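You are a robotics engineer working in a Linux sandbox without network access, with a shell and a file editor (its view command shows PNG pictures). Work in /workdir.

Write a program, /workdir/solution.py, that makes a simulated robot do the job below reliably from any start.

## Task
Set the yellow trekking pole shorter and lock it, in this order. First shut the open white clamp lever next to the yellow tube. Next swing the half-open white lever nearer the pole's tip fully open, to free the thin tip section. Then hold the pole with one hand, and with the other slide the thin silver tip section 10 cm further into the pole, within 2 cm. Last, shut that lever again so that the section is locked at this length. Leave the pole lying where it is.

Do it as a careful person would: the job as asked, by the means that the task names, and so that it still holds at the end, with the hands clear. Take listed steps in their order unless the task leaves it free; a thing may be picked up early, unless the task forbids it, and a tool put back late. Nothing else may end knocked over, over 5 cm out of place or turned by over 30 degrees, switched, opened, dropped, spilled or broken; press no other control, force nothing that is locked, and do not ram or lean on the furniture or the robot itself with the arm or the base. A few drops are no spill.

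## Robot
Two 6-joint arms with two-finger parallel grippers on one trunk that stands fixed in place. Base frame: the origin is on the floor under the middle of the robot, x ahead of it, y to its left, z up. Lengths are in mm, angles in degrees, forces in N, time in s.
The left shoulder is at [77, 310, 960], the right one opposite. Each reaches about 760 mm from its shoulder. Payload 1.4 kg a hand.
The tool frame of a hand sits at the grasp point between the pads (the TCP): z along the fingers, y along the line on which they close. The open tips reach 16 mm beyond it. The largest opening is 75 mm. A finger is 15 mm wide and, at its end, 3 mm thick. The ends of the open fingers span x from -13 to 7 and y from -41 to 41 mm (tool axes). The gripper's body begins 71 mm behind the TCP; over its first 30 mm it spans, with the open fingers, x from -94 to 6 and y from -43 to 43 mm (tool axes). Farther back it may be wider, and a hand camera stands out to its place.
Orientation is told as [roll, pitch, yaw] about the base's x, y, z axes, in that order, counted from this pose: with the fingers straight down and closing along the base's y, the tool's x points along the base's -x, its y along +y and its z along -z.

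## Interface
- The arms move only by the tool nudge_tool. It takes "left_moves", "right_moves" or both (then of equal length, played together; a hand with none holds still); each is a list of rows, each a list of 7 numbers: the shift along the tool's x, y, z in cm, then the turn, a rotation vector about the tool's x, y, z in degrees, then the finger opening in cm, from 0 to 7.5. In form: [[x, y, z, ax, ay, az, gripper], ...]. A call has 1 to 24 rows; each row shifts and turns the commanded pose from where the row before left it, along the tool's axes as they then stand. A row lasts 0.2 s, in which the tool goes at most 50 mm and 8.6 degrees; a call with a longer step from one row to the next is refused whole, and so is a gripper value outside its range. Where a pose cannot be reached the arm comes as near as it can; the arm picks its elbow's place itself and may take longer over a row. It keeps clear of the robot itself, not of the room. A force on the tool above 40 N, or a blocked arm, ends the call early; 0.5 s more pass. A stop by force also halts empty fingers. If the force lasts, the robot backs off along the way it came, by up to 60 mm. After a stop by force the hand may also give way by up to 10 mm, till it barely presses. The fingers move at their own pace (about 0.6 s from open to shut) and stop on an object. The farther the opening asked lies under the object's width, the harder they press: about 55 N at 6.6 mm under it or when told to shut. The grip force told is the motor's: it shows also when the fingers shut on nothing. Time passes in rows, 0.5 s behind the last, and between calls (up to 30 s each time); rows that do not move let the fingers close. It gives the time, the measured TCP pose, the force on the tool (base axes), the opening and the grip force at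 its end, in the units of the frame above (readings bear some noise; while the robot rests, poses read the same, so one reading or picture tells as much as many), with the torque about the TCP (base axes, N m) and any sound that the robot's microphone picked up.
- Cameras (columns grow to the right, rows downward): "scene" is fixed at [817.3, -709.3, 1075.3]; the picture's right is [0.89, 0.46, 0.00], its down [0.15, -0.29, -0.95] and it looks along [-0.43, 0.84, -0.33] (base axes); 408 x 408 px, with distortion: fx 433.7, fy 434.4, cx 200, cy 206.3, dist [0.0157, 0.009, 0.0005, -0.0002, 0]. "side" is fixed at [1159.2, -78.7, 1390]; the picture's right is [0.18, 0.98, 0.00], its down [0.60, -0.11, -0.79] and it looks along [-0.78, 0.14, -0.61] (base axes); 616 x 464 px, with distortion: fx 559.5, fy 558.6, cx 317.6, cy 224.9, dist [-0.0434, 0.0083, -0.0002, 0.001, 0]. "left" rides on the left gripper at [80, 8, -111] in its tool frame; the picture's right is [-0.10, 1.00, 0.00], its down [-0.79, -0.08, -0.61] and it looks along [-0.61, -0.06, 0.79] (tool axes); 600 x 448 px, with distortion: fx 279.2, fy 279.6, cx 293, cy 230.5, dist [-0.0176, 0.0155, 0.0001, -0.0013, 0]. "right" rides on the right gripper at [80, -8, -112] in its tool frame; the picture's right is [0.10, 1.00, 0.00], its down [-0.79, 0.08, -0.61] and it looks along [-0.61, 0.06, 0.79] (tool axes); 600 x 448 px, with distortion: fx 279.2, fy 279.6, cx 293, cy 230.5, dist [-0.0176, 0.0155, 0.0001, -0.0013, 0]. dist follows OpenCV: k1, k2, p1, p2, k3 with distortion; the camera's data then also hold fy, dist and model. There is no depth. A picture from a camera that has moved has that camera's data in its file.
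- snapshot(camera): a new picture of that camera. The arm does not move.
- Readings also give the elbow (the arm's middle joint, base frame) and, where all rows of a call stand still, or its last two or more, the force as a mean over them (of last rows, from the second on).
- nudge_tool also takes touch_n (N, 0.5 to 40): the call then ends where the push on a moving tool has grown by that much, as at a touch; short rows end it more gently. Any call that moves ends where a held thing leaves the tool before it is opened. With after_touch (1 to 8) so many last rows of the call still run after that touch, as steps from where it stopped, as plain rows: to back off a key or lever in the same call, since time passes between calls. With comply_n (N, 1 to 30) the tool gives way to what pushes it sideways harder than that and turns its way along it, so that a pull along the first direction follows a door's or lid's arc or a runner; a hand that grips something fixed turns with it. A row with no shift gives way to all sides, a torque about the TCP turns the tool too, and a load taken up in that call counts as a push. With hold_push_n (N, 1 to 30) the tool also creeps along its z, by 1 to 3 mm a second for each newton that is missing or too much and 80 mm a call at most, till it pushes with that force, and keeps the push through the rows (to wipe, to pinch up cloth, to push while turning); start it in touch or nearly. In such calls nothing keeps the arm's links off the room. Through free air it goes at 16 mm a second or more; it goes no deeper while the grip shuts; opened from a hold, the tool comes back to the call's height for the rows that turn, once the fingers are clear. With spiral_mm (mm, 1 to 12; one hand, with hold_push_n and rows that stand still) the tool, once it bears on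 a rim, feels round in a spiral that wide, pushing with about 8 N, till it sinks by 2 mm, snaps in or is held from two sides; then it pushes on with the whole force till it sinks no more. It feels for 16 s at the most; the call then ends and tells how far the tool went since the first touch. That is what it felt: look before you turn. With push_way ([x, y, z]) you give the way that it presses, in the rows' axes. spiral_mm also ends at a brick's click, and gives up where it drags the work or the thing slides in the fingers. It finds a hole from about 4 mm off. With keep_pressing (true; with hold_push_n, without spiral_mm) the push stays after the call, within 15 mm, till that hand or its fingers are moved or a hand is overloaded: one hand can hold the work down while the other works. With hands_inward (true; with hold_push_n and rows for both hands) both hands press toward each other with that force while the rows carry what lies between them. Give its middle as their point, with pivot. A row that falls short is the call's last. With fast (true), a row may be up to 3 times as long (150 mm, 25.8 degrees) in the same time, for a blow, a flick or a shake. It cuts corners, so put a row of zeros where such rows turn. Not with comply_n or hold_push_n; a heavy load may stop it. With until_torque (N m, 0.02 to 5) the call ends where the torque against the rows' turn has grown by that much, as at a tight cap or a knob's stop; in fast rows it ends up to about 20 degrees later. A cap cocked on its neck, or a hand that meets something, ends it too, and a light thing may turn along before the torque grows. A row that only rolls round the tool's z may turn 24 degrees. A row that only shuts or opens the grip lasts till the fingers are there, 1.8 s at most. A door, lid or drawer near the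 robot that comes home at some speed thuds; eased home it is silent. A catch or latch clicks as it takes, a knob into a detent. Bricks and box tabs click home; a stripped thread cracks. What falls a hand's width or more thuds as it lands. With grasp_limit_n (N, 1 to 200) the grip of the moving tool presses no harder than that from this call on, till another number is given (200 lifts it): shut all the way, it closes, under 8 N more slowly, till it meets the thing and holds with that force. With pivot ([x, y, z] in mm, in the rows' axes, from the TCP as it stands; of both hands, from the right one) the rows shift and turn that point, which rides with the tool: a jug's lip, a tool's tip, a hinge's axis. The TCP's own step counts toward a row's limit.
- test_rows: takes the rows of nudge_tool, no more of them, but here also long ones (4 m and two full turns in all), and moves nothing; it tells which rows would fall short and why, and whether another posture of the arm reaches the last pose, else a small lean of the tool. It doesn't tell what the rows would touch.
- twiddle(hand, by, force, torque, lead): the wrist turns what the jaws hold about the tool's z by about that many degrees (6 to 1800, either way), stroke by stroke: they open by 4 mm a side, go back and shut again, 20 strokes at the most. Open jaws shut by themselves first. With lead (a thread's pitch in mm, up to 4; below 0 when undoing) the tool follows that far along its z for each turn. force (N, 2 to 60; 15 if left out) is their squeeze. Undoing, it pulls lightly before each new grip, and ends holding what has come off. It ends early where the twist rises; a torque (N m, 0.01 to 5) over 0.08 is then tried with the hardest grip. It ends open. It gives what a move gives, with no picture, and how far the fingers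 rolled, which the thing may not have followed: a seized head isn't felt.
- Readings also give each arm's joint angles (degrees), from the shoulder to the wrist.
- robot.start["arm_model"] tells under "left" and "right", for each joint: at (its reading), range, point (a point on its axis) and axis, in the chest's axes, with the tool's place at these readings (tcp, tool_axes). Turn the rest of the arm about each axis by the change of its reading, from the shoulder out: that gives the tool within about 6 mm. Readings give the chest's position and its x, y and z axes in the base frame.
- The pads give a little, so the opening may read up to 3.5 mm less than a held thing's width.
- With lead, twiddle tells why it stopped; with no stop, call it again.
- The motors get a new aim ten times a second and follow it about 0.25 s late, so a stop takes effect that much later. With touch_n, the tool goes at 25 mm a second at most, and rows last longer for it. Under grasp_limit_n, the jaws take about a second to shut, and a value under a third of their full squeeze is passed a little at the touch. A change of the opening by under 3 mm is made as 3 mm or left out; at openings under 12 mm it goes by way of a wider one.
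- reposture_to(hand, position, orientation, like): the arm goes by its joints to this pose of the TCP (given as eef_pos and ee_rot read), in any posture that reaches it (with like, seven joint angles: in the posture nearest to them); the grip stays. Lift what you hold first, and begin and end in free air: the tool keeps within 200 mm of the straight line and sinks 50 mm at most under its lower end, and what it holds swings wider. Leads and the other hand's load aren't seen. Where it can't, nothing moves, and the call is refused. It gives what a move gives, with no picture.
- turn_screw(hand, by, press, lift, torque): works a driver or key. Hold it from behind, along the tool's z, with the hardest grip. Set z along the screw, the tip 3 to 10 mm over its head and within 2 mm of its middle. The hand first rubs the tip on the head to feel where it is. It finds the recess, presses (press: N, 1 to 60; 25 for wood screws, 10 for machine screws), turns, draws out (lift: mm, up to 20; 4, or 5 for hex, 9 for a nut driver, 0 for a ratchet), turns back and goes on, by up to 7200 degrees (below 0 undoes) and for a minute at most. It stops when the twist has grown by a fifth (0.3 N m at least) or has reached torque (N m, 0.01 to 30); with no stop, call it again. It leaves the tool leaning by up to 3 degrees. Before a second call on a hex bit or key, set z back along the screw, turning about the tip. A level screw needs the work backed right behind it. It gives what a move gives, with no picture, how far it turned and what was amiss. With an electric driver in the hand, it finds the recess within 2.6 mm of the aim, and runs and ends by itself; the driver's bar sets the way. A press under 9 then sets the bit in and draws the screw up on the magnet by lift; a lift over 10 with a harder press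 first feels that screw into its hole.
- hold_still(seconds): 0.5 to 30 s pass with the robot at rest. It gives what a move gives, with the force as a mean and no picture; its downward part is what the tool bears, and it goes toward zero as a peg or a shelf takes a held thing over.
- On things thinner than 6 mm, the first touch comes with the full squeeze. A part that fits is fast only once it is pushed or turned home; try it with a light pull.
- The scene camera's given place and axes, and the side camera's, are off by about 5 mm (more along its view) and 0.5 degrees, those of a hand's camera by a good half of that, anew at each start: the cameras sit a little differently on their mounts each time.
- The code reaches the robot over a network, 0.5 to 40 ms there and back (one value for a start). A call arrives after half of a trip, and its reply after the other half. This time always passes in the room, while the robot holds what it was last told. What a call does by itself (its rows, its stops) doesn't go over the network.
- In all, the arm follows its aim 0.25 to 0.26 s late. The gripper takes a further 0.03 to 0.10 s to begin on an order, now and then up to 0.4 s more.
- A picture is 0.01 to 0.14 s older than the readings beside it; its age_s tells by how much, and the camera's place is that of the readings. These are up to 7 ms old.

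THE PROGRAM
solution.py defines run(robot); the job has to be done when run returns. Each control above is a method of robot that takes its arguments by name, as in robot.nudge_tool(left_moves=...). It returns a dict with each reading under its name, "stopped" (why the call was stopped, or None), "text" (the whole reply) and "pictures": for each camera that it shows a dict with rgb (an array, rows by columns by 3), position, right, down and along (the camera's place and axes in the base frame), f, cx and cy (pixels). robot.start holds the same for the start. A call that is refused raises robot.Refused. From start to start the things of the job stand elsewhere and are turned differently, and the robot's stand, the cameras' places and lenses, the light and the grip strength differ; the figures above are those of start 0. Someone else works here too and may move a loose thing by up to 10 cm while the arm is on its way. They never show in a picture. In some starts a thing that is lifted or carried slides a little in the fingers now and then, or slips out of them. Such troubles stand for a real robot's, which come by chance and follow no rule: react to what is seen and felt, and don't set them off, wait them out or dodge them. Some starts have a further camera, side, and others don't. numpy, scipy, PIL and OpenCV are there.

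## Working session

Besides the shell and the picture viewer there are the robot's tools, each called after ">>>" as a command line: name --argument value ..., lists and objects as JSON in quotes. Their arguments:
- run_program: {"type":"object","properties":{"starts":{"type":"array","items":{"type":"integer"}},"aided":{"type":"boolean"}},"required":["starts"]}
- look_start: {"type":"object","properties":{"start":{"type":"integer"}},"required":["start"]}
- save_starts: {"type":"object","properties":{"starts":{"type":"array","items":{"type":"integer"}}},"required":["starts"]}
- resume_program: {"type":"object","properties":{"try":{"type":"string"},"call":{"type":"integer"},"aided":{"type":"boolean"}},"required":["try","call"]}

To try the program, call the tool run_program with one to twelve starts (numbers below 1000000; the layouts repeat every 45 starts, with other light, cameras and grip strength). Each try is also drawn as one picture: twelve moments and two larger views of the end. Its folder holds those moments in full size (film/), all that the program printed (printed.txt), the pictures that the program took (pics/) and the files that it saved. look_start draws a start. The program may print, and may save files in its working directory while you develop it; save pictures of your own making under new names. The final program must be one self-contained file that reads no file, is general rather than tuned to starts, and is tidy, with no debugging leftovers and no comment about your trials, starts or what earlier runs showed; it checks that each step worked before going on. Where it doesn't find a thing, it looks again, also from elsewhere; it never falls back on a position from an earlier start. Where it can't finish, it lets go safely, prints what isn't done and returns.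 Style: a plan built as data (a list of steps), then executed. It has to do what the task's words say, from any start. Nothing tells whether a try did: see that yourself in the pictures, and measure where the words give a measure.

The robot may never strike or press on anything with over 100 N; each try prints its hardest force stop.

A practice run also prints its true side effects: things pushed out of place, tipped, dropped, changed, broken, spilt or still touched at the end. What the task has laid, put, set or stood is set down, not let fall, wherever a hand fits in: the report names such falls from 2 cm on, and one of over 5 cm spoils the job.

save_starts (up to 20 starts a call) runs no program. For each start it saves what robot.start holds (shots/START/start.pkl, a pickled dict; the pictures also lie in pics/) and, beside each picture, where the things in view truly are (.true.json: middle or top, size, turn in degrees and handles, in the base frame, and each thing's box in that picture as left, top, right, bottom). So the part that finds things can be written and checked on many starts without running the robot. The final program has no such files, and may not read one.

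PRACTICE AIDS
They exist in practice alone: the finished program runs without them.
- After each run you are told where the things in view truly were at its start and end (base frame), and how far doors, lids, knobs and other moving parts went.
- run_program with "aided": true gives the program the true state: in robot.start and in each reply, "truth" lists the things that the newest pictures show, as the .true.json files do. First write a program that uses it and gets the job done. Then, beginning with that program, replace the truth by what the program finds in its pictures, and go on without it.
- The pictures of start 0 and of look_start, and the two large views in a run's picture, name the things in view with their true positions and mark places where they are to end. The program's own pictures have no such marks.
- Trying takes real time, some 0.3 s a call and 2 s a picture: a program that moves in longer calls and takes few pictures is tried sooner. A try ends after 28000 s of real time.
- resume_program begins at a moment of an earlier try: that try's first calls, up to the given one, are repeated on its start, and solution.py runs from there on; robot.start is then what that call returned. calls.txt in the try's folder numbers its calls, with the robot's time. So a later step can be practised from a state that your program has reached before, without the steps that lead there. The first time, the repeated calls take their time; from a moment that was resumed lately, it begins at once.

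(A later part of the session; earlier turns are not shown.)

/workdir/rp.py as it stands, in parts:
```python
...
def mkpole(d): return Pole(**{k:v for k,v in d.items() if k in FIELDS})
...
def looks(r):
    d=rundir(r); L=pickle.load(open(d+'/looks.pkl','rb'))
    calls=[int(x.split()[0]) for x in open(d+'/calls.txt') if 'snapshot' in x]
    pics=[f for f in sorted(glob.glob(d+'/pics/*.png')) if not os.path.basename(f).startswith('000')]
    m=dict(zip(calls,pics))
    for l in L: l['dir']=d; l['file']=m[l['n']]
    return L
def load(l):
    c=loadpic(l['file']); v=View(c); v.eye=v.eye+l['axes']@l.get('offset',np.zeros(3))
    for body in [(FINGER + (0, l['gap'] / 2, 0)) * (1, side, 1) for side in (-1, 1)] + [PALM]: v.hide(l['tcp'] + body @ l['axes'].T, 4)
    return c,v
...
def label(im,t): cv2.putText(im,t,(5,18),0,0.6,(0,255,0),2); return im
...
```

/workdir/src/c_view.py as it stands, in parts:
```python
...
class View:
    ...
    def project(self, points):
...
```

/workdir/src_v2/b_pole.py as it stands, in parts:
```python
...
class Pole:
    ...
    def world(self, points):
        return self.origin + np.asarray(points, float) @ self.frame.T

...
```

```bash
cd /workdir; awk '/== open the lower/,/== slide/' runs/018_start27/log.txt | cut -c1-175; awk '/== open the lower/,/== slide/' runs/018_start1/log.txt | cut -c1-175; sed -n '/^  16[0-9] /,/^  18[0-3] /p' runs/018_start27/log.txt | cut -c1-175 | head -30
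```

```text
== open the lower lever 192
   STANCE 147.0 c 1.3 x 0.5 -0.9 0.0 z -0.3 -0.2 -0.9
  194 l to 147.0 -10.0 105.0 | at 147.9 -8.6 98.3 | F 7.8 3.7 -0.7 | o -221.0 0.9 9.1 | dq 0.3 -3.6 7.1 -6.6 1.4 -0.1
195 l LOOK m=39 sh=0.77 ch -5.6 1.3 -7.7 0.6 -2.8 sd 12.6 15.9 14.2 3.7 3.7 skew -1.3 -5.1 -1.4 [-0 60 200 100] 
   STANCE 147.0 c 1.2 x 0.5 -0.9 -0.1 z -0.3 -0.1 -0.9
  196 l to 185.0 24.0 73.4 | at 189.1 26.8 82.8 | F -7.3 -3.9 -0.9 | o -221.0 0.8 9.1 | dq -0.3 -3.1 4.9 -6.1 0.5 0.3
  197 l to 185.0 24.0 73.4 | at 193.2 29.6 72.8 | F 6.5 5.1 1.4 | o -221.1 0.9 9.1 | dq -0.3 -1.2 3.7 -5.2 0.5 0.2
198 l LOOK m=61 sh=0.65 ch -2.2 0.1 -11.0 0.2 0.5 sd 4.0 5.7 6.1 1.0 1.3 skew -5.2 -3.8 -1.3 [-0 60 200 100] 
   LEVER 1 95.00 1.35 0.00 [-0 60 200 100] view 0.5 -0.2 0.8
  199 l fingers 8 -> 7.7
  200 l to 147.0 25.0 60.0 | at 152.5 26.8 54.0 | F 11.5 6.8 1.8 | o -221.2 0.9 9.0 | dq 0.1 -1.8 4.0 -5.3 0.6 0.6
  201 l to 147.0 25.0 60.0 | at 152.5 28.7 55.0 | F -5.6 -3.8 -1.1 | o -221.1 0.8 9.0 | dq 0.1 -3.5 5.0 -5.7 0.9 0.3
  202 l to 147.0 25.0 60.0 | at 153.3 27.9 56.8 | F -10.8 -5.8 -3.2 | o -221.1 0.9 9.0 | dq 0.1 -3.9 5.5 -6.0 0.9 0.1
  203 l to 147.0 25.0 60.0 | at 151.3 28.1 60.5 | F -5.1 -3.2 0.1 | o -221.1 0.9 9.0 | dq 0.0 -3.7 5.4 -5.8 0.8 0.3
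  204 l to 147.0 25.0 25.0 | at 150.8 27.6 30.3 | F -0.5 -0.7 1.6 | o -221.1 0.8 9.0 | dq 0.0 -1.4 4.2 -5.6 0.9 0.4
  205 l to 147.0 25.0 25.0 | at 155.8 29.5 20.0 | F 9.5 6.3 2.6 | o -221.2 0.9 9.0 | dq 0.0 -1.5 3.6 -5.2 0.9 0.1
  206 l to 147.0 25.0 25.0 | at 147.6 25.2 25.5 | F -7.0 -3.4 -2.2 | o -221.1 0.8 9.0 | dq 0.1 -2.4 4.2 -5.6 0.9 -0.1
  207 l to 147.0 4.0 25.0 | at 151.6 17.7 23.3 | F 6.0 6.0 3.6 | o -221.2 0.8 9.0 | dq -0.9 -1.0 3.2 -5.2 1.4 -0.2
  208 l to 147.0 -10.0 30.0 | at 151.2 12.8 25.6 | F 6.1 7.4 3.2 | o -221.2 0.8 9.0 | dq -1.4 -1.4 3.8 -6.7 2.3 -0.4
  209 l to 147.0 -28.0 32.0 | at 148.8 3.4 29.2 | F 6.3 8.4 4.4 | o -221.4 0.6 8.9 | dq -1.8 -1.5 4.7 -8.4 3.5 -0.8
   OPEN 1.8 3.4 29.2 0.5 -0.9 -0.1 [-0 78 200 100]
  211 l to 147.0 -4.0 36.0 | at 147.4 4.7 31.3 | F -8.0 -4.6 -2.0 | o -221.4 0.6 8.9 | dq -0.3 -3.9 6.2 -6.3 2.2 0.2
  212 l to 147.0 0.0 60.0 | at 155.6 7.1 46.5 | F -1.7 -1.9 -2.0 | o -221.4 0.6 8.9 | dq -0.1 -4.5 5.7 -5.8 1.0 0.1
  213 l to 185.0 24.0 73.4 | at 190.7 29.4 67.8 | F -7.1 -5.0 -1.8 | o -221.4 0.6 8.9 | dq -0.1 -3.6 5.3 -6.1 1.0 0.1
  214 l fingers 75 -> 75.0
215 l LOOK m=71 sh=0.66 ch -6.1 1.6 2.6 -0.5 -0.6 sd 4.2 5.0 5.1 0.9 1.1 skew -5.1 -4.0 -1.1 [-0 80 200 100] 
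   LEVER 1 85.00 2.16 0.21 [-0 80 200 100] view 0.6 -0.2 0.8
  216 l to 257.0 48.0 73.4 | at 265.8 51.0 77.7 | F -6.4 -3.5 -2.1 | o -221.4 0.5 8.9 | dq -0.2 -2.4 4.7 -6.6 0.2 0.1
  217 l to 257.0 48.0 73.4 | at 265.7 54.7 73.8 | F 3.8 2.1 1.8 | o -221.5 0.6 8.9 | dq -0.1 -0.3 3.7 -6.3 0.2 0.5
  218 l to 257.0 48.0 73.4 | at 269.1 56.0 64.8 | F 2.6 2.0 -0.2 | o -221.5 0.6 8.9 | dq -0.1 -0.7 3.0 -6.0 0.3 0.3
  219 l to 257.0 48.0 73.4 | at 261.5 52.2 71.3 | F -1.7 -3.2 -2.2 | o -221.5 0.6 8.9 | dq -0.2 -2.2 3.7 -6.3 0.6 -0.1
220 l LOOK m=72 sh=0.70 ch -5.4 -1.0 2.1 -0.3 0.2 sd 5.2 6.9 7.0 0.9 1.0 skew -4.6 -4.2 -0.9 [-0 80 200 100] 
   LEVER 1 80.00 2.11 0.39 [-0 80 200 100] view 0.7 -0.0 0.7
   NOT OPEN
== slide the tip section in 220
== open the lower lever 97
   STANCE 147.0 c 3.8 x 0.9 -0.4 -0.1 z -0.3 -0.5 -0.8
  98 l to 147.0 -10.0 105.0 | at 148.4 -7.1 98.3 | F -1.1 -2.5 -2.5 | o -223.7 9.7 2.3 | dq 0.1 -0.6 -1.5 0.9 0.0 0.7
99 l LOOK m=55 sh=0.83 ch 5.6 -2.3 -4.8 -0.6 0.3 sd 8.7 11.1 10.8 2.1 2.3 skew 1.8 -1.0 1.8 [-0 60 200 100] 
   STANCE 147.0 c 3.8 x 0.9 -0.4 -0.1 z -0.3 -0.5 -0.8
  100 l to 185.0 24.0 83.2 | at 185.1 19.1 85.5 | F -1.6 -7.8 -1.2 | o -223.7 9.7 2.3 | dq 0.1 -1.4 1.1 -0.9 0.0 -0.0
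101 l LOOK m=68 sh=0.77 ch 0.2 0.8 -1.9 -0.0 -0.2 sd 3.7 3.9 4.1 0.8 1.4 skew 1.4 -1.0 1.8 [-0 60 200 100] 
   LEVER 1 40.00 -1.82 0.05 [-0 60 200 100] view 0.6 0.2 0.7
  102 l fingers 8 -> 8.6
  103 l to 147.0 25.0 60.0 | at 146.3 25.4 64.8 | F 0.6 -0.1 2.6 | o -223.8 9.8 2.3 | dq 0.3 0.7 0.2 -0.3 0.2 0.3
  104 l to 147.0 25.0 25.0 | at 147.1 24.5 25.9 | F 0.8 5.6 1.3 | o -223.8 9.8 2.3 | dq 0.2 0.8 0.2 -0.2 0.0 0.2
  105 l to 147.0 4.0 25.0 | at 145.8 7.9 22.8 | F 1.0 7.2 2.4 | o -223.8 9.8 2.3 | dq -0.1 1.0 -1.1 0.5 0.2 -0.4
  106 l to 147.0 -10.0 30.0 | at 145.4 -3.8 25.6 | F 0.8 9.7 2.2 | o -223.8 9.9 2.3 | dq -0.1 1.0 -1.1 0.0 0.2 -0.5
  107 l to 147.0 -28.0 32.0 | at 144.8 -6.7 22.4 | F 1.9 18.4 4.7 | o -223.8 9.7 2.2 | dq -0.4 1.5 -1.1 -4.2 0.5 -0.8
   OPEN -2.2 -6.7 22.4 0.9 -0.4 -0.1 [-0 110 200 100]
  109 l to 147.0 -4.0 36.0 | at 144.5 -1.3 31.4 | F -0.7 -3.3 -1.2 | o -223.8 9.7 2.3 | dq 0.1 -0.8 0.1 -0.2 0.4 -0.0
  110 l to 147.0 0.0 60.0 | at 144.9 -0.2 55.6 | F -0.7 -8.0 -2.2 | o -223.9 9.8 2.3 | dq 0.2 -1.1 0.5 0.7 0.3 0.0
  111 l to 185.0 24.0 83.2 | at 184.4 24.1 77.9 | F -1.4 -9.7 -1.9 | o -223.6 9.8 2.3 | dq -0.0 -1.3 0.9 -0.6 -0.2 -0.2
  112 l fingers 75 -> 74.8
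113 l LOOK m=70 sh=0.81 ch -0.3 0.0 -0.8 -0.1 -0.3 sd 4.6 4.5 4.6 0.8 1.2 skew 1.3 -1.1 1.9 [-0 110 200 100] 
   LEVER 1 95.00 -1.44 0.06 [-0 110 200 100] view 0.7 0.2 0.7
  114 l to 113.0 0.0 83.2 | at 111.7 0.4 85.1 | F 3.4 11.3 1.2 | o -223.9 9.8 2.3 | dq 0.2 0.4 -0.5 0.8 0.4 0.3
115 l LOOK m=60 sh=0.80 ch -2.7 0.3 -0.3 0.0 -0.6 sd 6.1 6.0 6.1 1.0 1.2 skew 1.2 -1.5 1.8 [-0 110 200 100] 
   LEVER 1 90.00 -1.31 0.09 [-0 110 200 100] view 0.4 0.1 0.9
   NOT OPEN
== slide the tip section in 115
  160 l to 86.0 0.0 87.0 | at 91.9 3.2 85.6 | F -6.6 -5.0 -3.3 | o -220.4 0.9 9.1 | dq -0.3 -3.2 4.3 -5.8 0.3 -0.4
161 l LOOK m=63 sh=0.65 ch -0.4 0.7 -1.7 -0.3 -0.2 sd 5.4 5.9 5.7 1.2 1.3 skew -1.3 -2.5 -0.6 [-0 60 200 100] 
   LEVER 0 45.00 1.09 0.00 [-0 60 200 100] view 0.8 0.5 0.4
  162 l fingers 8 -> 7.8
  163 l to 0.0 4.0 52.0 | at 2.8 6.6 50.4 | F 6.5 3.4 1.0 | o -220.5 0.9 9.1 | dq -0.1 -1.7 3.8 -4.8 0.8 -0.0
  164 l to 0.0 4.0 32.0 | at 2.1 5.5 30.9 | F 6.2 2.9 1.7 | o -220.5 0.9 9.1 | dq -0.1 -1.5 3.9 -5.9 0.6 -0.2
  165 l to 0.0 4.0 32.0 | at 3.1 6.7 28.3 | F 0.1 0.3 2.9 | o -220.5 0.9 9.1 | dq -0.3 -1.4 4.0 -4.7 0.3 -0.4
  166 l to 0.0 4.0 32.0 | at 3.4 4.9 26.2 | F -0.9 -0.3 0.5 | o -220.5 0.9 9.1 | dq -0.2 -1.8 4.3 -5.7 0.7 -0.6
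  167 l to 0.0 4.0 32.0 | at 3.7 7.1 24.1 | F -6.9 -5.1 -2.3 | o -220.5 0.9 9.1 | dq -0.1 -3.5 5.0 -4.9 1.2 -0.7
  168 l to 0.0 4.0 32.0 | at 4.4 6.1 23.4 | F 3.7 2.1 -0.4 | o -220.8 0.9 9.1 | dq -0.1 -3.8 4.9 -5.8 0.8 -0.7
  169 l to 0.0 4.0 29.0 | at 5.6 5.7 22.6 | F 0.2 0.5 0.1 | o -220.7 0.9 9.1 | dq -0.1 -3.4 4.4 -5.1 0.3 -0.7
  170 l to 0.0 4.0 26.0 | at 4.0 6.7 23.5 | F 13.9 7.6 3.1 | o -220.7 0.9 9.1 | dq -0.2 -2.3 4.4 -5.9 0.5 -0.7
  171 l to 0.0 4.0 23.0 | at 4.1 6.0 22.9 | F 7.6 4.5 2.6 | o -220.8 0.9 9.1 | dq -0.1 -1.9 4.2 -6.0 0.5 -0.7
  172 l to 0.0 4.0 20.0 | at 3.3 5.3 23.5 | F 1.4 0.2 1.3 | o -220.8 0.9 9.1 | dq -0.1 -1.6 4.0 -5.7 0.5 -0.7
  173 l to 0.0 4.0 17.0 | at 4.0 5.7 19.3 | F 5.3 3.5 2.5 | o -220.8 0.9 9.1 | dq -0.1 -1.6 4.0 -6.0 0.4 -0.7
  174 l to 0.0 4.0 14.0 | at 3.1 5.9 17.8 | F 7.0 5.6 3.5 | o -220.8 0.9 9.1 | dq -0.2 -1.5 4.0 -5.9 0.5 -0.7
  175 l to 0.0 4.0 11.0 | at 2.4 5.4 17.6 | F 9.4 4.9 3.7 | o -220.8 0.9 9.1 | dq -0.1 -1.2 3.7 -5.6 0.6 -0.7
   FELT 3.0 8.6 9.4 8.5 9.1 8.5 12.7 14.2 14.4
   PRESS 1 2.4 5.4 17.6 [-0 60 200 100]
   PRESS 3 2.2 7.1 16.3 [-0 60 200 100]
   PRESS 5 3.7 7.5 15.7 [-0 60 200 100]
   PRESS 8.0 3.9 8.8 14.1 [-0 60 200 100]
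   PRESSED 15.6 14.1 2.9 [-0 60 200 100]
  185 l to 15.6 14.1 2.9 | at 21.7 20.2 -0.2 | F -9.2 -5.1 -5.1 | o -220.8 1.0 9.0 | dq -0.3 -2.8 3.2 -5.0 1.0 -0.4
  186 l to 15.6 14.1 52.0 | at 19.3 19.1 50.1 | F -8.0 -5.6 -2.6 | o -220.8 1.0 9.1 | dq -0.3 -3.3 4.6 -5.2 1.0 -0.3
  187 l to 14.0 -12.0 87.0 | at 14.5 -14.1 97.4 | F -1.9 -0.8 -1.0 | o -220.8 0.9 9.1 | dq -0.2 -3.1 6.0 -5.8 0.5 -0.4
  188 l to 14.0 -12.0 87.0 | at 17.2 -10.2 82.8 | F -1.8 -2.6 1.9 | o -220.8 1.0 9.1 | dq -0.0 -2.0 5.5 -5.8 0.7 0.1
  189 l fingers 75 -> 75.0
190 l LOOK m=32 sh=0.79 ch -0.5 1.9 0.3 0.1 0.1 sd 5.2 5.5 5.3 1.1 1.2 skew -1.2 -2.5 -0.8 [-0 60 200 100] 
   LEVER 0 0.00 -1.73 0.36 [-0 60 200 100] view 0.7 0.5 0.5
```

```bash
cd /workdir; sed -n '/== shut the upper lever 20/,/== shut the upper lever 109/p' runs/018_start27/log.txt | grep -E "l to|PRESS|!!|PRINT" | cut -c1-175 | awk 'NR<6 || NR>12' | head -70
```

```text
  21 l to 0.0 -10.0 105.0 | at -0.4 -9.6 103.3 | F 10.6 5.8 1.7 | o -221.1 1.3 8.8 | dq 0.2 0.9 -0.5 -0.5 -0.2 -0.2
  23 l to 14.0 0.0 83.2 | at 13.0 0.5 80.0 | F -2.3 -2.9 -1.9 | o -221.1 1.3 8.8 | dq 0.2 -0.9 0.6 -0.6 0.2 -0.1
  26 l to 0.0 -50.0 56.0 | at -0.4 -49.0 59.3 | F 13.3 9.9 3.3 | o -221.1 1.2 8.8 | dq -0.2 0.9 -0.7 0.4 -0.2 -0.1
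  27 l to 0.0 -50.0 30.0 | at 0.0 -49.4 28.8 | F 13.8 9.0 4.9 | o -221.1 1.2 8.8 | dq -0.2 0.9 -0.8 -0.0 -0.2 0.0
  28 l to 0.0 3.0 29.0 | at 0.9 -6.7 28.5 | F -7.7 -5.7 -3.4 | o -221.1 1.3 8.8 | dq 0.6 -1.2 1.3 -0.6 -0.4 0.4
  42 l to 0.0 0.0 40.0 | at 1.1 1.1 37.3 | F -4.4 -2.1 1.3 | o -221.3 1.2 8.8 | dq 0.1 0.9 -0.1 0.2 0.1 -0.1
  43 l to 0.0 0.0 40.0 | at 2.3 0.4 37.3 | F 10.9 5.0 1.5 | o -221.3 1.2 8.8 | dq 0.0 1.0 -1.1 0.7 -0.0 -0.1
  44 l to 0.0 0.0 40.0 | at -1.2 -0.1 40.4 | F 9.5 4.0 2.2 | o -221.3 1.2 8.8 | dq 0.0 0.7 -0.4 0.3 -0.1 -0.2
  45 l to 0.0 0.0 37.0 | at -1.1 -0.6 39.8 | F -5.4 -3.2 -0.0 | o -221.3 1.2 8.8 | dq -0.0 0.8 0.2 -0.1 -0.2 -0.2
  46 l to 0.0 0.0 34.0 | at 0.3 -0.1 34.8 | F 4.6 2.3 2.2 | o -221.3 1.2 8.8 | dq -0.0 0.8 -0.1 -0.3 -0.2 -0.3
  47 l to 0.0 0.0 31.0 | at -0.6 -0.3 33.5 | F 7.9 4.6 2.0 | o -221.3 1.2 8.8 | dq -0.1 0.8 0.1 -0.5 -0.2 -0.3
  48 l to 0.0 0.0 28.0 | at -1.5 -1.0 32.3 | F 7.9 2.7 2.1 | o -221.3 1.2 8.8 | dq -0.0 0.7 0.6 -0.9 -0.2 -0.3
  49 l to 0.0 0.0 25.0 | at -2.7 -1.1 31.7 | F 7.6 3.1 3.7 | o -221.3 1.2 8.8 | dq -0.1 0.8 0.7 -1.0 -0.2 -0.2
   PRESS 1 -2.7 -1.1 31.7 [40 60 200 100]
   PRESS 3 -0.0 -3.5 30.3 [40 60 200 100]
   PRESS 5 1.3 -1.6 27.0 [34 60 200 100]
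   PRESS 8.0 2.1 2.5 21.6 [24 60 200 100]
   PRESSED 2.5 7.3 13.9 [-0 60 200 100]
  59 l to 2.5 7.3 13.9 | at 0.1 5.7 16.9 | F 3.9 1.2 0.9 | o -221.3 1.2 8.7 | dq 0.0 -0.8 0.7 -0.6 -0.2 -0.0
  60 l to 2.5 7.3 52.0 | at 2.6 5.6 49.4 | F -11.5 -5.8 -3.7 | o -221.3 1.2 8.7 | dq 0.1 -1.1 0.7 0.3 -0.1 -0.0
  61 l to 26.0 24.0 89.2 | at 25.1 23.0 85.9 | F -10.9 -4.8 -3.3 | o -221.3 1.2 8.7 | dq 0.2 -1.2 0.5 0.1 0.2 0.2
  64 l to 98.0 0.0 89.2 | at 97.4 -0.2 89.6 | F -8.4 -3.7 -2.3 | o -221.3 1.2 8.7 | dq -0.2 -1.2 1.2 -0.9 -0.4 -0.3
  67 l to 0.0 4.0 52.0 | at 0.9 4.1 55.6 | F 3.3 1.0 3.4 | o -221.5 1.3 8.7 | dq 0.1 0.7 0.1 -0.4 0.2 0.1
  68 l to 0.0 4.0 32.0 | at 0.3 4.2 30.1 | F 3.2 1.2 1.9 | o -221.5 1.2 8.7 | dq 0.2 0.4 0.4 -1.4 0.4 0.1
  69 l to 0.0 4.0 29.0 | at -2.0 2.8 33.3 | F 0.7 -0.9 2.4 | o -221.4 1.2 8.7 | dq 0.3 0.7 0.7 -0.9 0.6 0.2
  70 l to 0.0 4.0 26.0 | at -2.0 3.4 30.8 | F -1.9 -0.8 0.3 | o -221.5 1.3 8.7 | dq 0.1 0.7 0.5 -1.0 0.1 0.0
   PRESS 1 -2.0 3.4 30.8 [-0 60 200 100]
   PRESS 3 6.3 4.4 18.5 [-0 60 200 100]
   PRESS 5 4.4 7.4 16.4 [-0 60 200 100]
   PRESS 8.0 3.6 8.6 15.1 [-0 60 200 100]
  !! 78 clock: 97.3 left_eef_pos: [320.3, -334.6, 764.6] left_ee_rot: [48.9, 7.7, -171.4] left_force: [-6.6, 16.7, 7.8] left_wrist_torque: [-0.04, 0.04, -0.04] left_finger_gap
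PRINT Could not shut the upper lever: stopped in row 12 (left hand): the arm was blocked; the commanded pose is now the measured one
  79 l to 11.3 10.3 31.9 | at 10.8 11.6 31.4 | F 8.4 4.3 2.9 | o -224.2 -1.9 10.1 | dq -0.1 -0.3 1.4 -2.1 0.1 -0.0
  80 l to 10.8 11.6 95.0 | at 15.1 14.6 73.3 | F -2.3 -0.9 -2.1 | o -224.2 -1.9 10.2 | dq 0.2 -3.5 4.5 -5.5 0.9 -0.2
  81 l to 10.8 11.6 95.0 | at 11.8 13.2 95.0 | F -10.1 -4.9 -3.4 | o -224.2 -1.8 10.2 | dq 0.2 -3.4 5.0 -6.1 1.4 -0.4
```

```bash
cd /workdir; export OMP_NUM_THREADS=1; grep -E "LOOK" runs/018_start27/log.txt | cut -c1-140 | sed -n 17,42p; python rp.py 018_start27:195,198,215,220,288,297
```

```text
159 l LOOK m=31 sh=0.79 ch 0.7 0.5 -0.2 0.0 0.2 sd 3.8 3.8 3.6 1.1 1.2 skew -1.1 -2.5 -0.9 [-0 60 200 100] 
161 l LOOK m=63 sh=0.65 ch -0.4 0.7 -1.7 -0.3 -0.2 sd 5.4 5.9 5.7 1.2 1.3 skew -1.3 -2.5 -0.6 [-0 60 200 100] 
190 l LOOK m=32 sh=0.79 ch -0.5 1.9 0.3 0.1 0.1 sd 5.2 5.5 5.3 1.1 1.2 skew -1.2 -2.5 -0.8 [-0 60 200 100] 
192 l LOOK m=65 sh=0.73 ch -0.5 -1.6 -0.3 -0.3 -0.2 sd 5.3 5.8 5.6 1.2 1.3 skew -1.1 -2.6 -0.8 [-0 60 200 100] 
195 l LOOK m=39 sh=0.77 ch -5.6 1.3 -7.7 0.6 -2.8 sd 12.6 15.9 14.2 3.7 3.7 skew -1.3 -5.1 -1.4 [-0 60 200 100] 
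198 l LOOK m=61 sh=0.65 ch -2.2 0.1 -11.0 0.2 0.5 sd 4.0 5.7 6.1 1.0 1.3 skew -5.2 -3.8 -1.3 [-0 60 200 100] 
215 l LOOK m=71 sh=0.66 ch -6.1 1.6 2.6 -0.5 -0.6 sd 4.2 5.0 5.1 0.9 1.1 skew -5.1 -4.0 -1.1 [-0 80 200 100] 
220 l LOOK m=72 sh=0.70 ch -5.4 -1.0 2.1 -0.3 0.2 sd 5.2 6.9 7.0 0.9 1.0 skew -4.6 -4.2 -0.9 [-0 80 200 100] 
223 l LOOK m=45 sh=0.81 ch 7.0 -1.8 -4.6 -0.3 1.5 sd 13.5 23.7 23.7 3.3 3.3 skew -4.6 -2.9 -0.6 [-0 80 200 100] 
229 l LOOK m=46 sh=0.81 ch 4.0 -1.1 -0.8 -0.0 0.5 sd 9.8 7.7 9.5 0.9 1.9 skew -4.7 -2.6 -0.6 [-0 80 200 100] 
235 l LOOK m=30 sh=0.78 ch 1.8 2.8 1.5 -0.1 0.1 sd 9.3 8.0 9.0 0.9 1.7 skew -4.0 -2.5 -0.5 [-0 80 200 100] 
242 l LOOK m=24 sh=0.81 ch 2.2 0.8 0.6 0.0 0.2 sd 8.7 5.7 7.8 0.8 1.7 skew -3.4 -2.4 -0.5 [-0 80 200 100] 
282 l LOOK m=51 sh=0.68 ch -0.9 -6.0 0.6 1.0 -0.0 sd 10.8 10.1 11.3 1.2 2.0 skew -3.2 -2.4 -0.9 [-0 80 103 100] 
284 l LOOK m=48 sh=0.74 ch -6.1 7.6 1.4 -0.8 -1.7 sd 13.6 15.3 14.0 3.3 3.4 skew -4.3 -4.2 -0.3 [-0 80 103 100] 
286 l LOOK m=55 sh=0.73 ch -1.1 0.4 0.5 0.2 -0.0 sd 3.7 5.1 4.8 1.0 1.5 skew -3.6 -4.0 -0.4 [-0 80 103 100] 
301 l LOOK m=55 sh=0.75 ch 3.8 -2.3 -0.6 -0.1 -0.1 sd 6.5 7.7 6.8 1.7 1.9 skew -2.8 -3.9 -0.2 [-0 36 103 100] 
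303 l LOOK m=63 sh=0.70 ch -1.7 0.7 0.8 0.1 -0.0 sd 3.5 4.7 5.0 0.9 1.4 skew -2.5 -3.7 0.0 [-0 36 103 100] 
340 r LOOK m=50 sh=0.93 ch -0.7 3.2 -5.4 -1.2 0.2 sd 15.3 18.3 17.6 3.3 3.3 skew -0.4 0.1 1.0 [-0 14 103 100] 
342 r LOOK m=50 sh=0.93 ch -2.7 -0.4 1.3 -0.1 0.3 sd 7.8 6.4 12.3 1.0 2.7 skew -0.4 0.5 1.0 [-0 14 103 100] 
345 r LOOK m=29 sh=0.86 ch -2.4 -0.6 3.3 0.1 0.7 sd 6.9 4.3 9.7 0.8 2.5 skew -0.8 1.1 1.0 [-0 14 103 100] 
356 l LOOK m=36 sh=0.86 ch -11.7 5.3 13.5 1.4 -2.5 sd 15.7 17.6 16.6 3.3 3.3 skew -0.6 -2.3 -1.0 [-0 14 103 100] 
358 l LOOK m=38 sh=0.79 ch -1.5 2.5 2.9 -0.5 -0.4 sd 3.8 5.5 5.7 1.1 1.5 skew 0.0 -2.8 -0.5 [-0 14 103 100] 
369 l LOOK m=44 sh=0.79 ch -0.9 0.2 -0.6 -0.0 -0.0 sd 5.8 7.0 6.3 1.5 1.5 skew -0.0 -2.8 -0.5 [-0 14 103 100] 
371 l LOOK m=28 sh=0.74 ch 0.2 -1.9 0.4 0.0 -0.1 sd 3.7 5.7 5.4 0.9 1.2 skew -0.3 -2.9 -0.7 [-0 14 103 100] 
397 l LOOK m=33 sh=0.71 ch -0.2 0.3 -1.4 -0.1 0.2 sd 3.9 4.6 4.6 0.8 0.9 skew -0.3 -2.9 -0.7 [-0 -0 103 100] 
399 l LOOK m=27 sh=0.81 ch -3.2 1.4 -0.7 -0.3 -0.5 sd 5.6 6.1 6.0 1.0 1.1 skew -0.3 -3.2 -0.7 [-0 -0 103 100] 
```

View /workdir/v/m1.png

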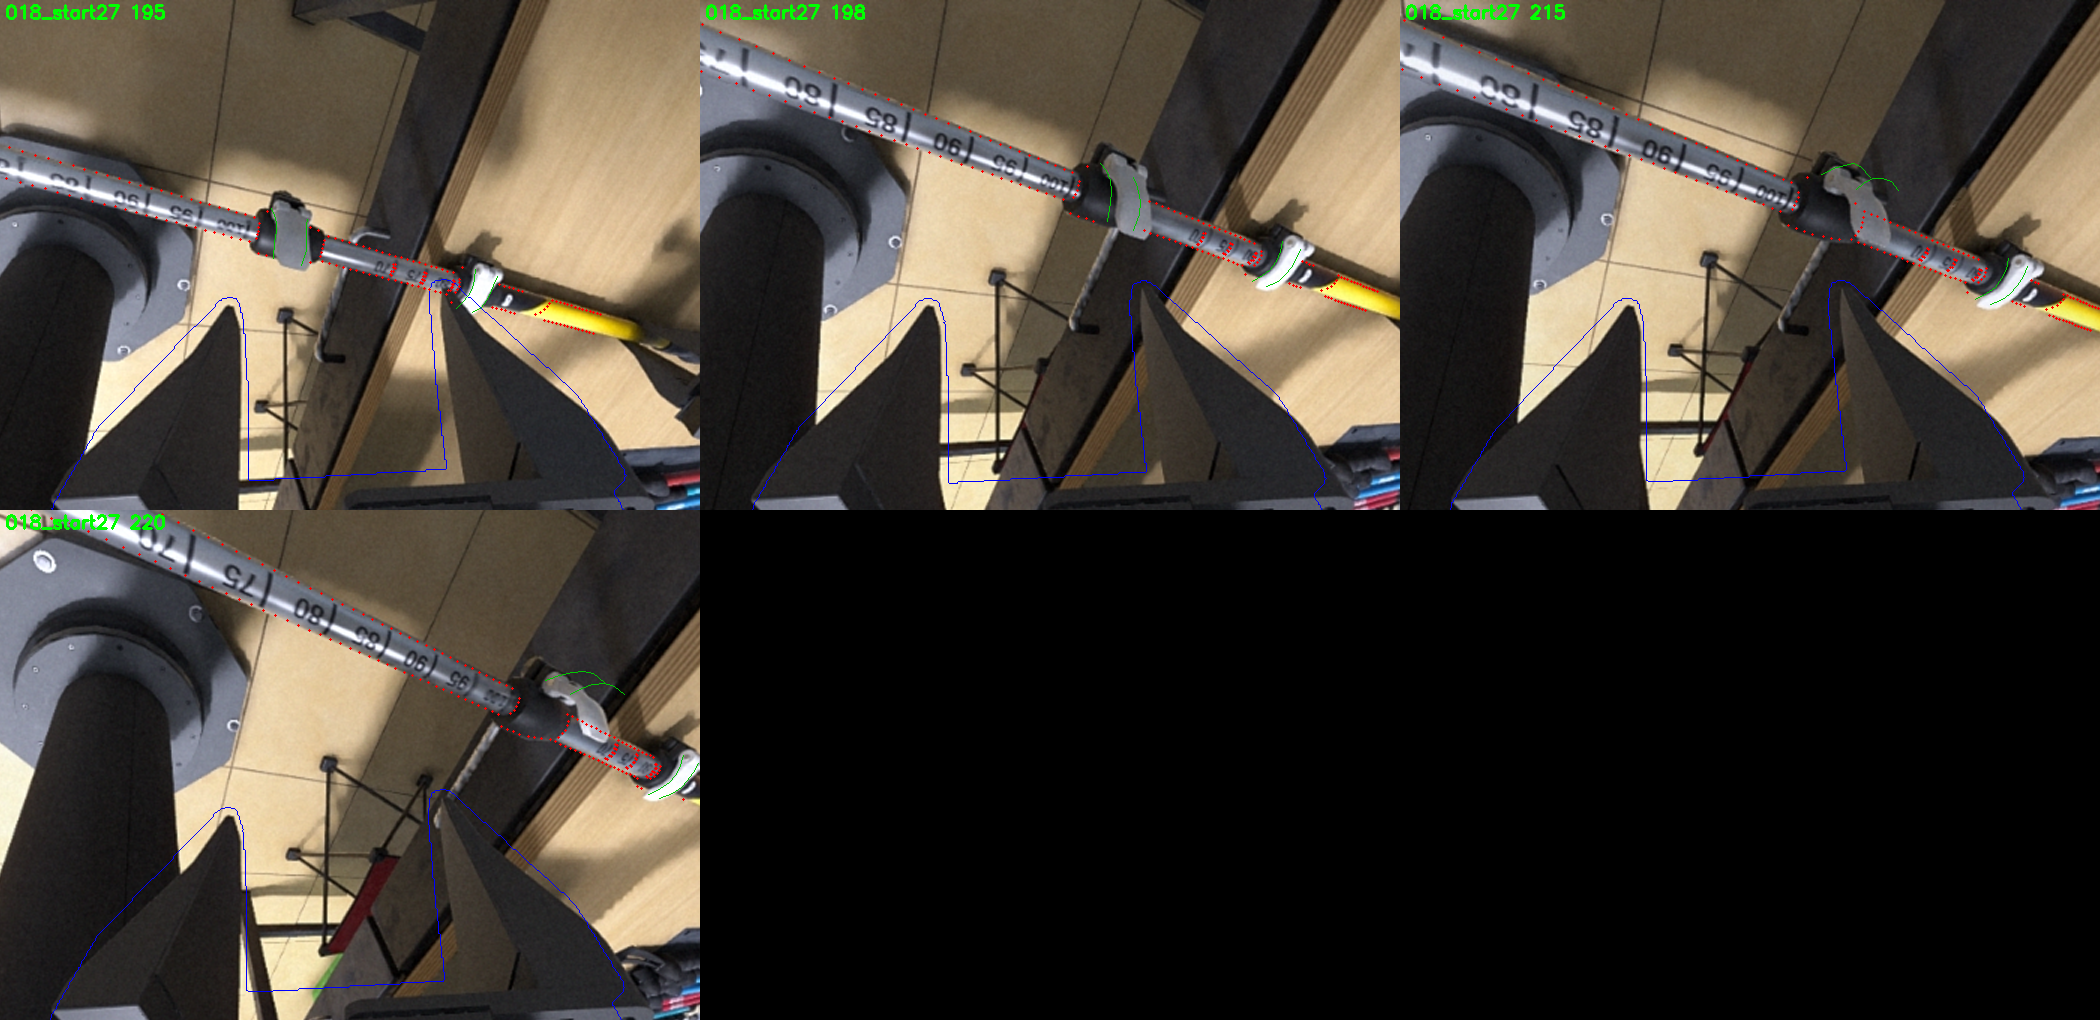

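```bash
cd /workdir; export OMP_NUM_THREADS=1; cat > t15.py <<'EOF'
from rp import *
rows=[]
for r,ns in (('018_start10',None),('018_start27',(198,220,229,286))):
    for l in looks(r):
        p=mkpole(l['fit'])
        if ns is None and not (l['step'].startswith('open') or l.get('silver')): continue
        if ns and l['n'] not in ns: continue
        c,v=load(l)
        t=np.arange(0,450,0.25); a=np.radians(np.arange(-70,71,2.0))
        P=np.stack(np.broadcast_arrays(t[None],7.2*np.sin(a)[:,None],7.2*np.cos(a)[:,None]),-1)
        px=v.project(p.world(P)).astype(np.float32)
        im=cv2.remap(c['rgb'][:,:,::-1].copy(),px[...,0],px[...,1],cv2.INTER_CUBIC)
        for k in range(0,450,10): cv2.line(im,(k*4,0),(k*4,12 if k%50==0 else 5),(0,0,255),1)
        rows.append(label(im,f"{r[4:]} {l['n']} {l['truth']['lower section']['now']:.0f}"))
cv2.imwrite('v/m1.png',np.vstack(rows))
EOF
python t15.py
```

```text
(no output)
```

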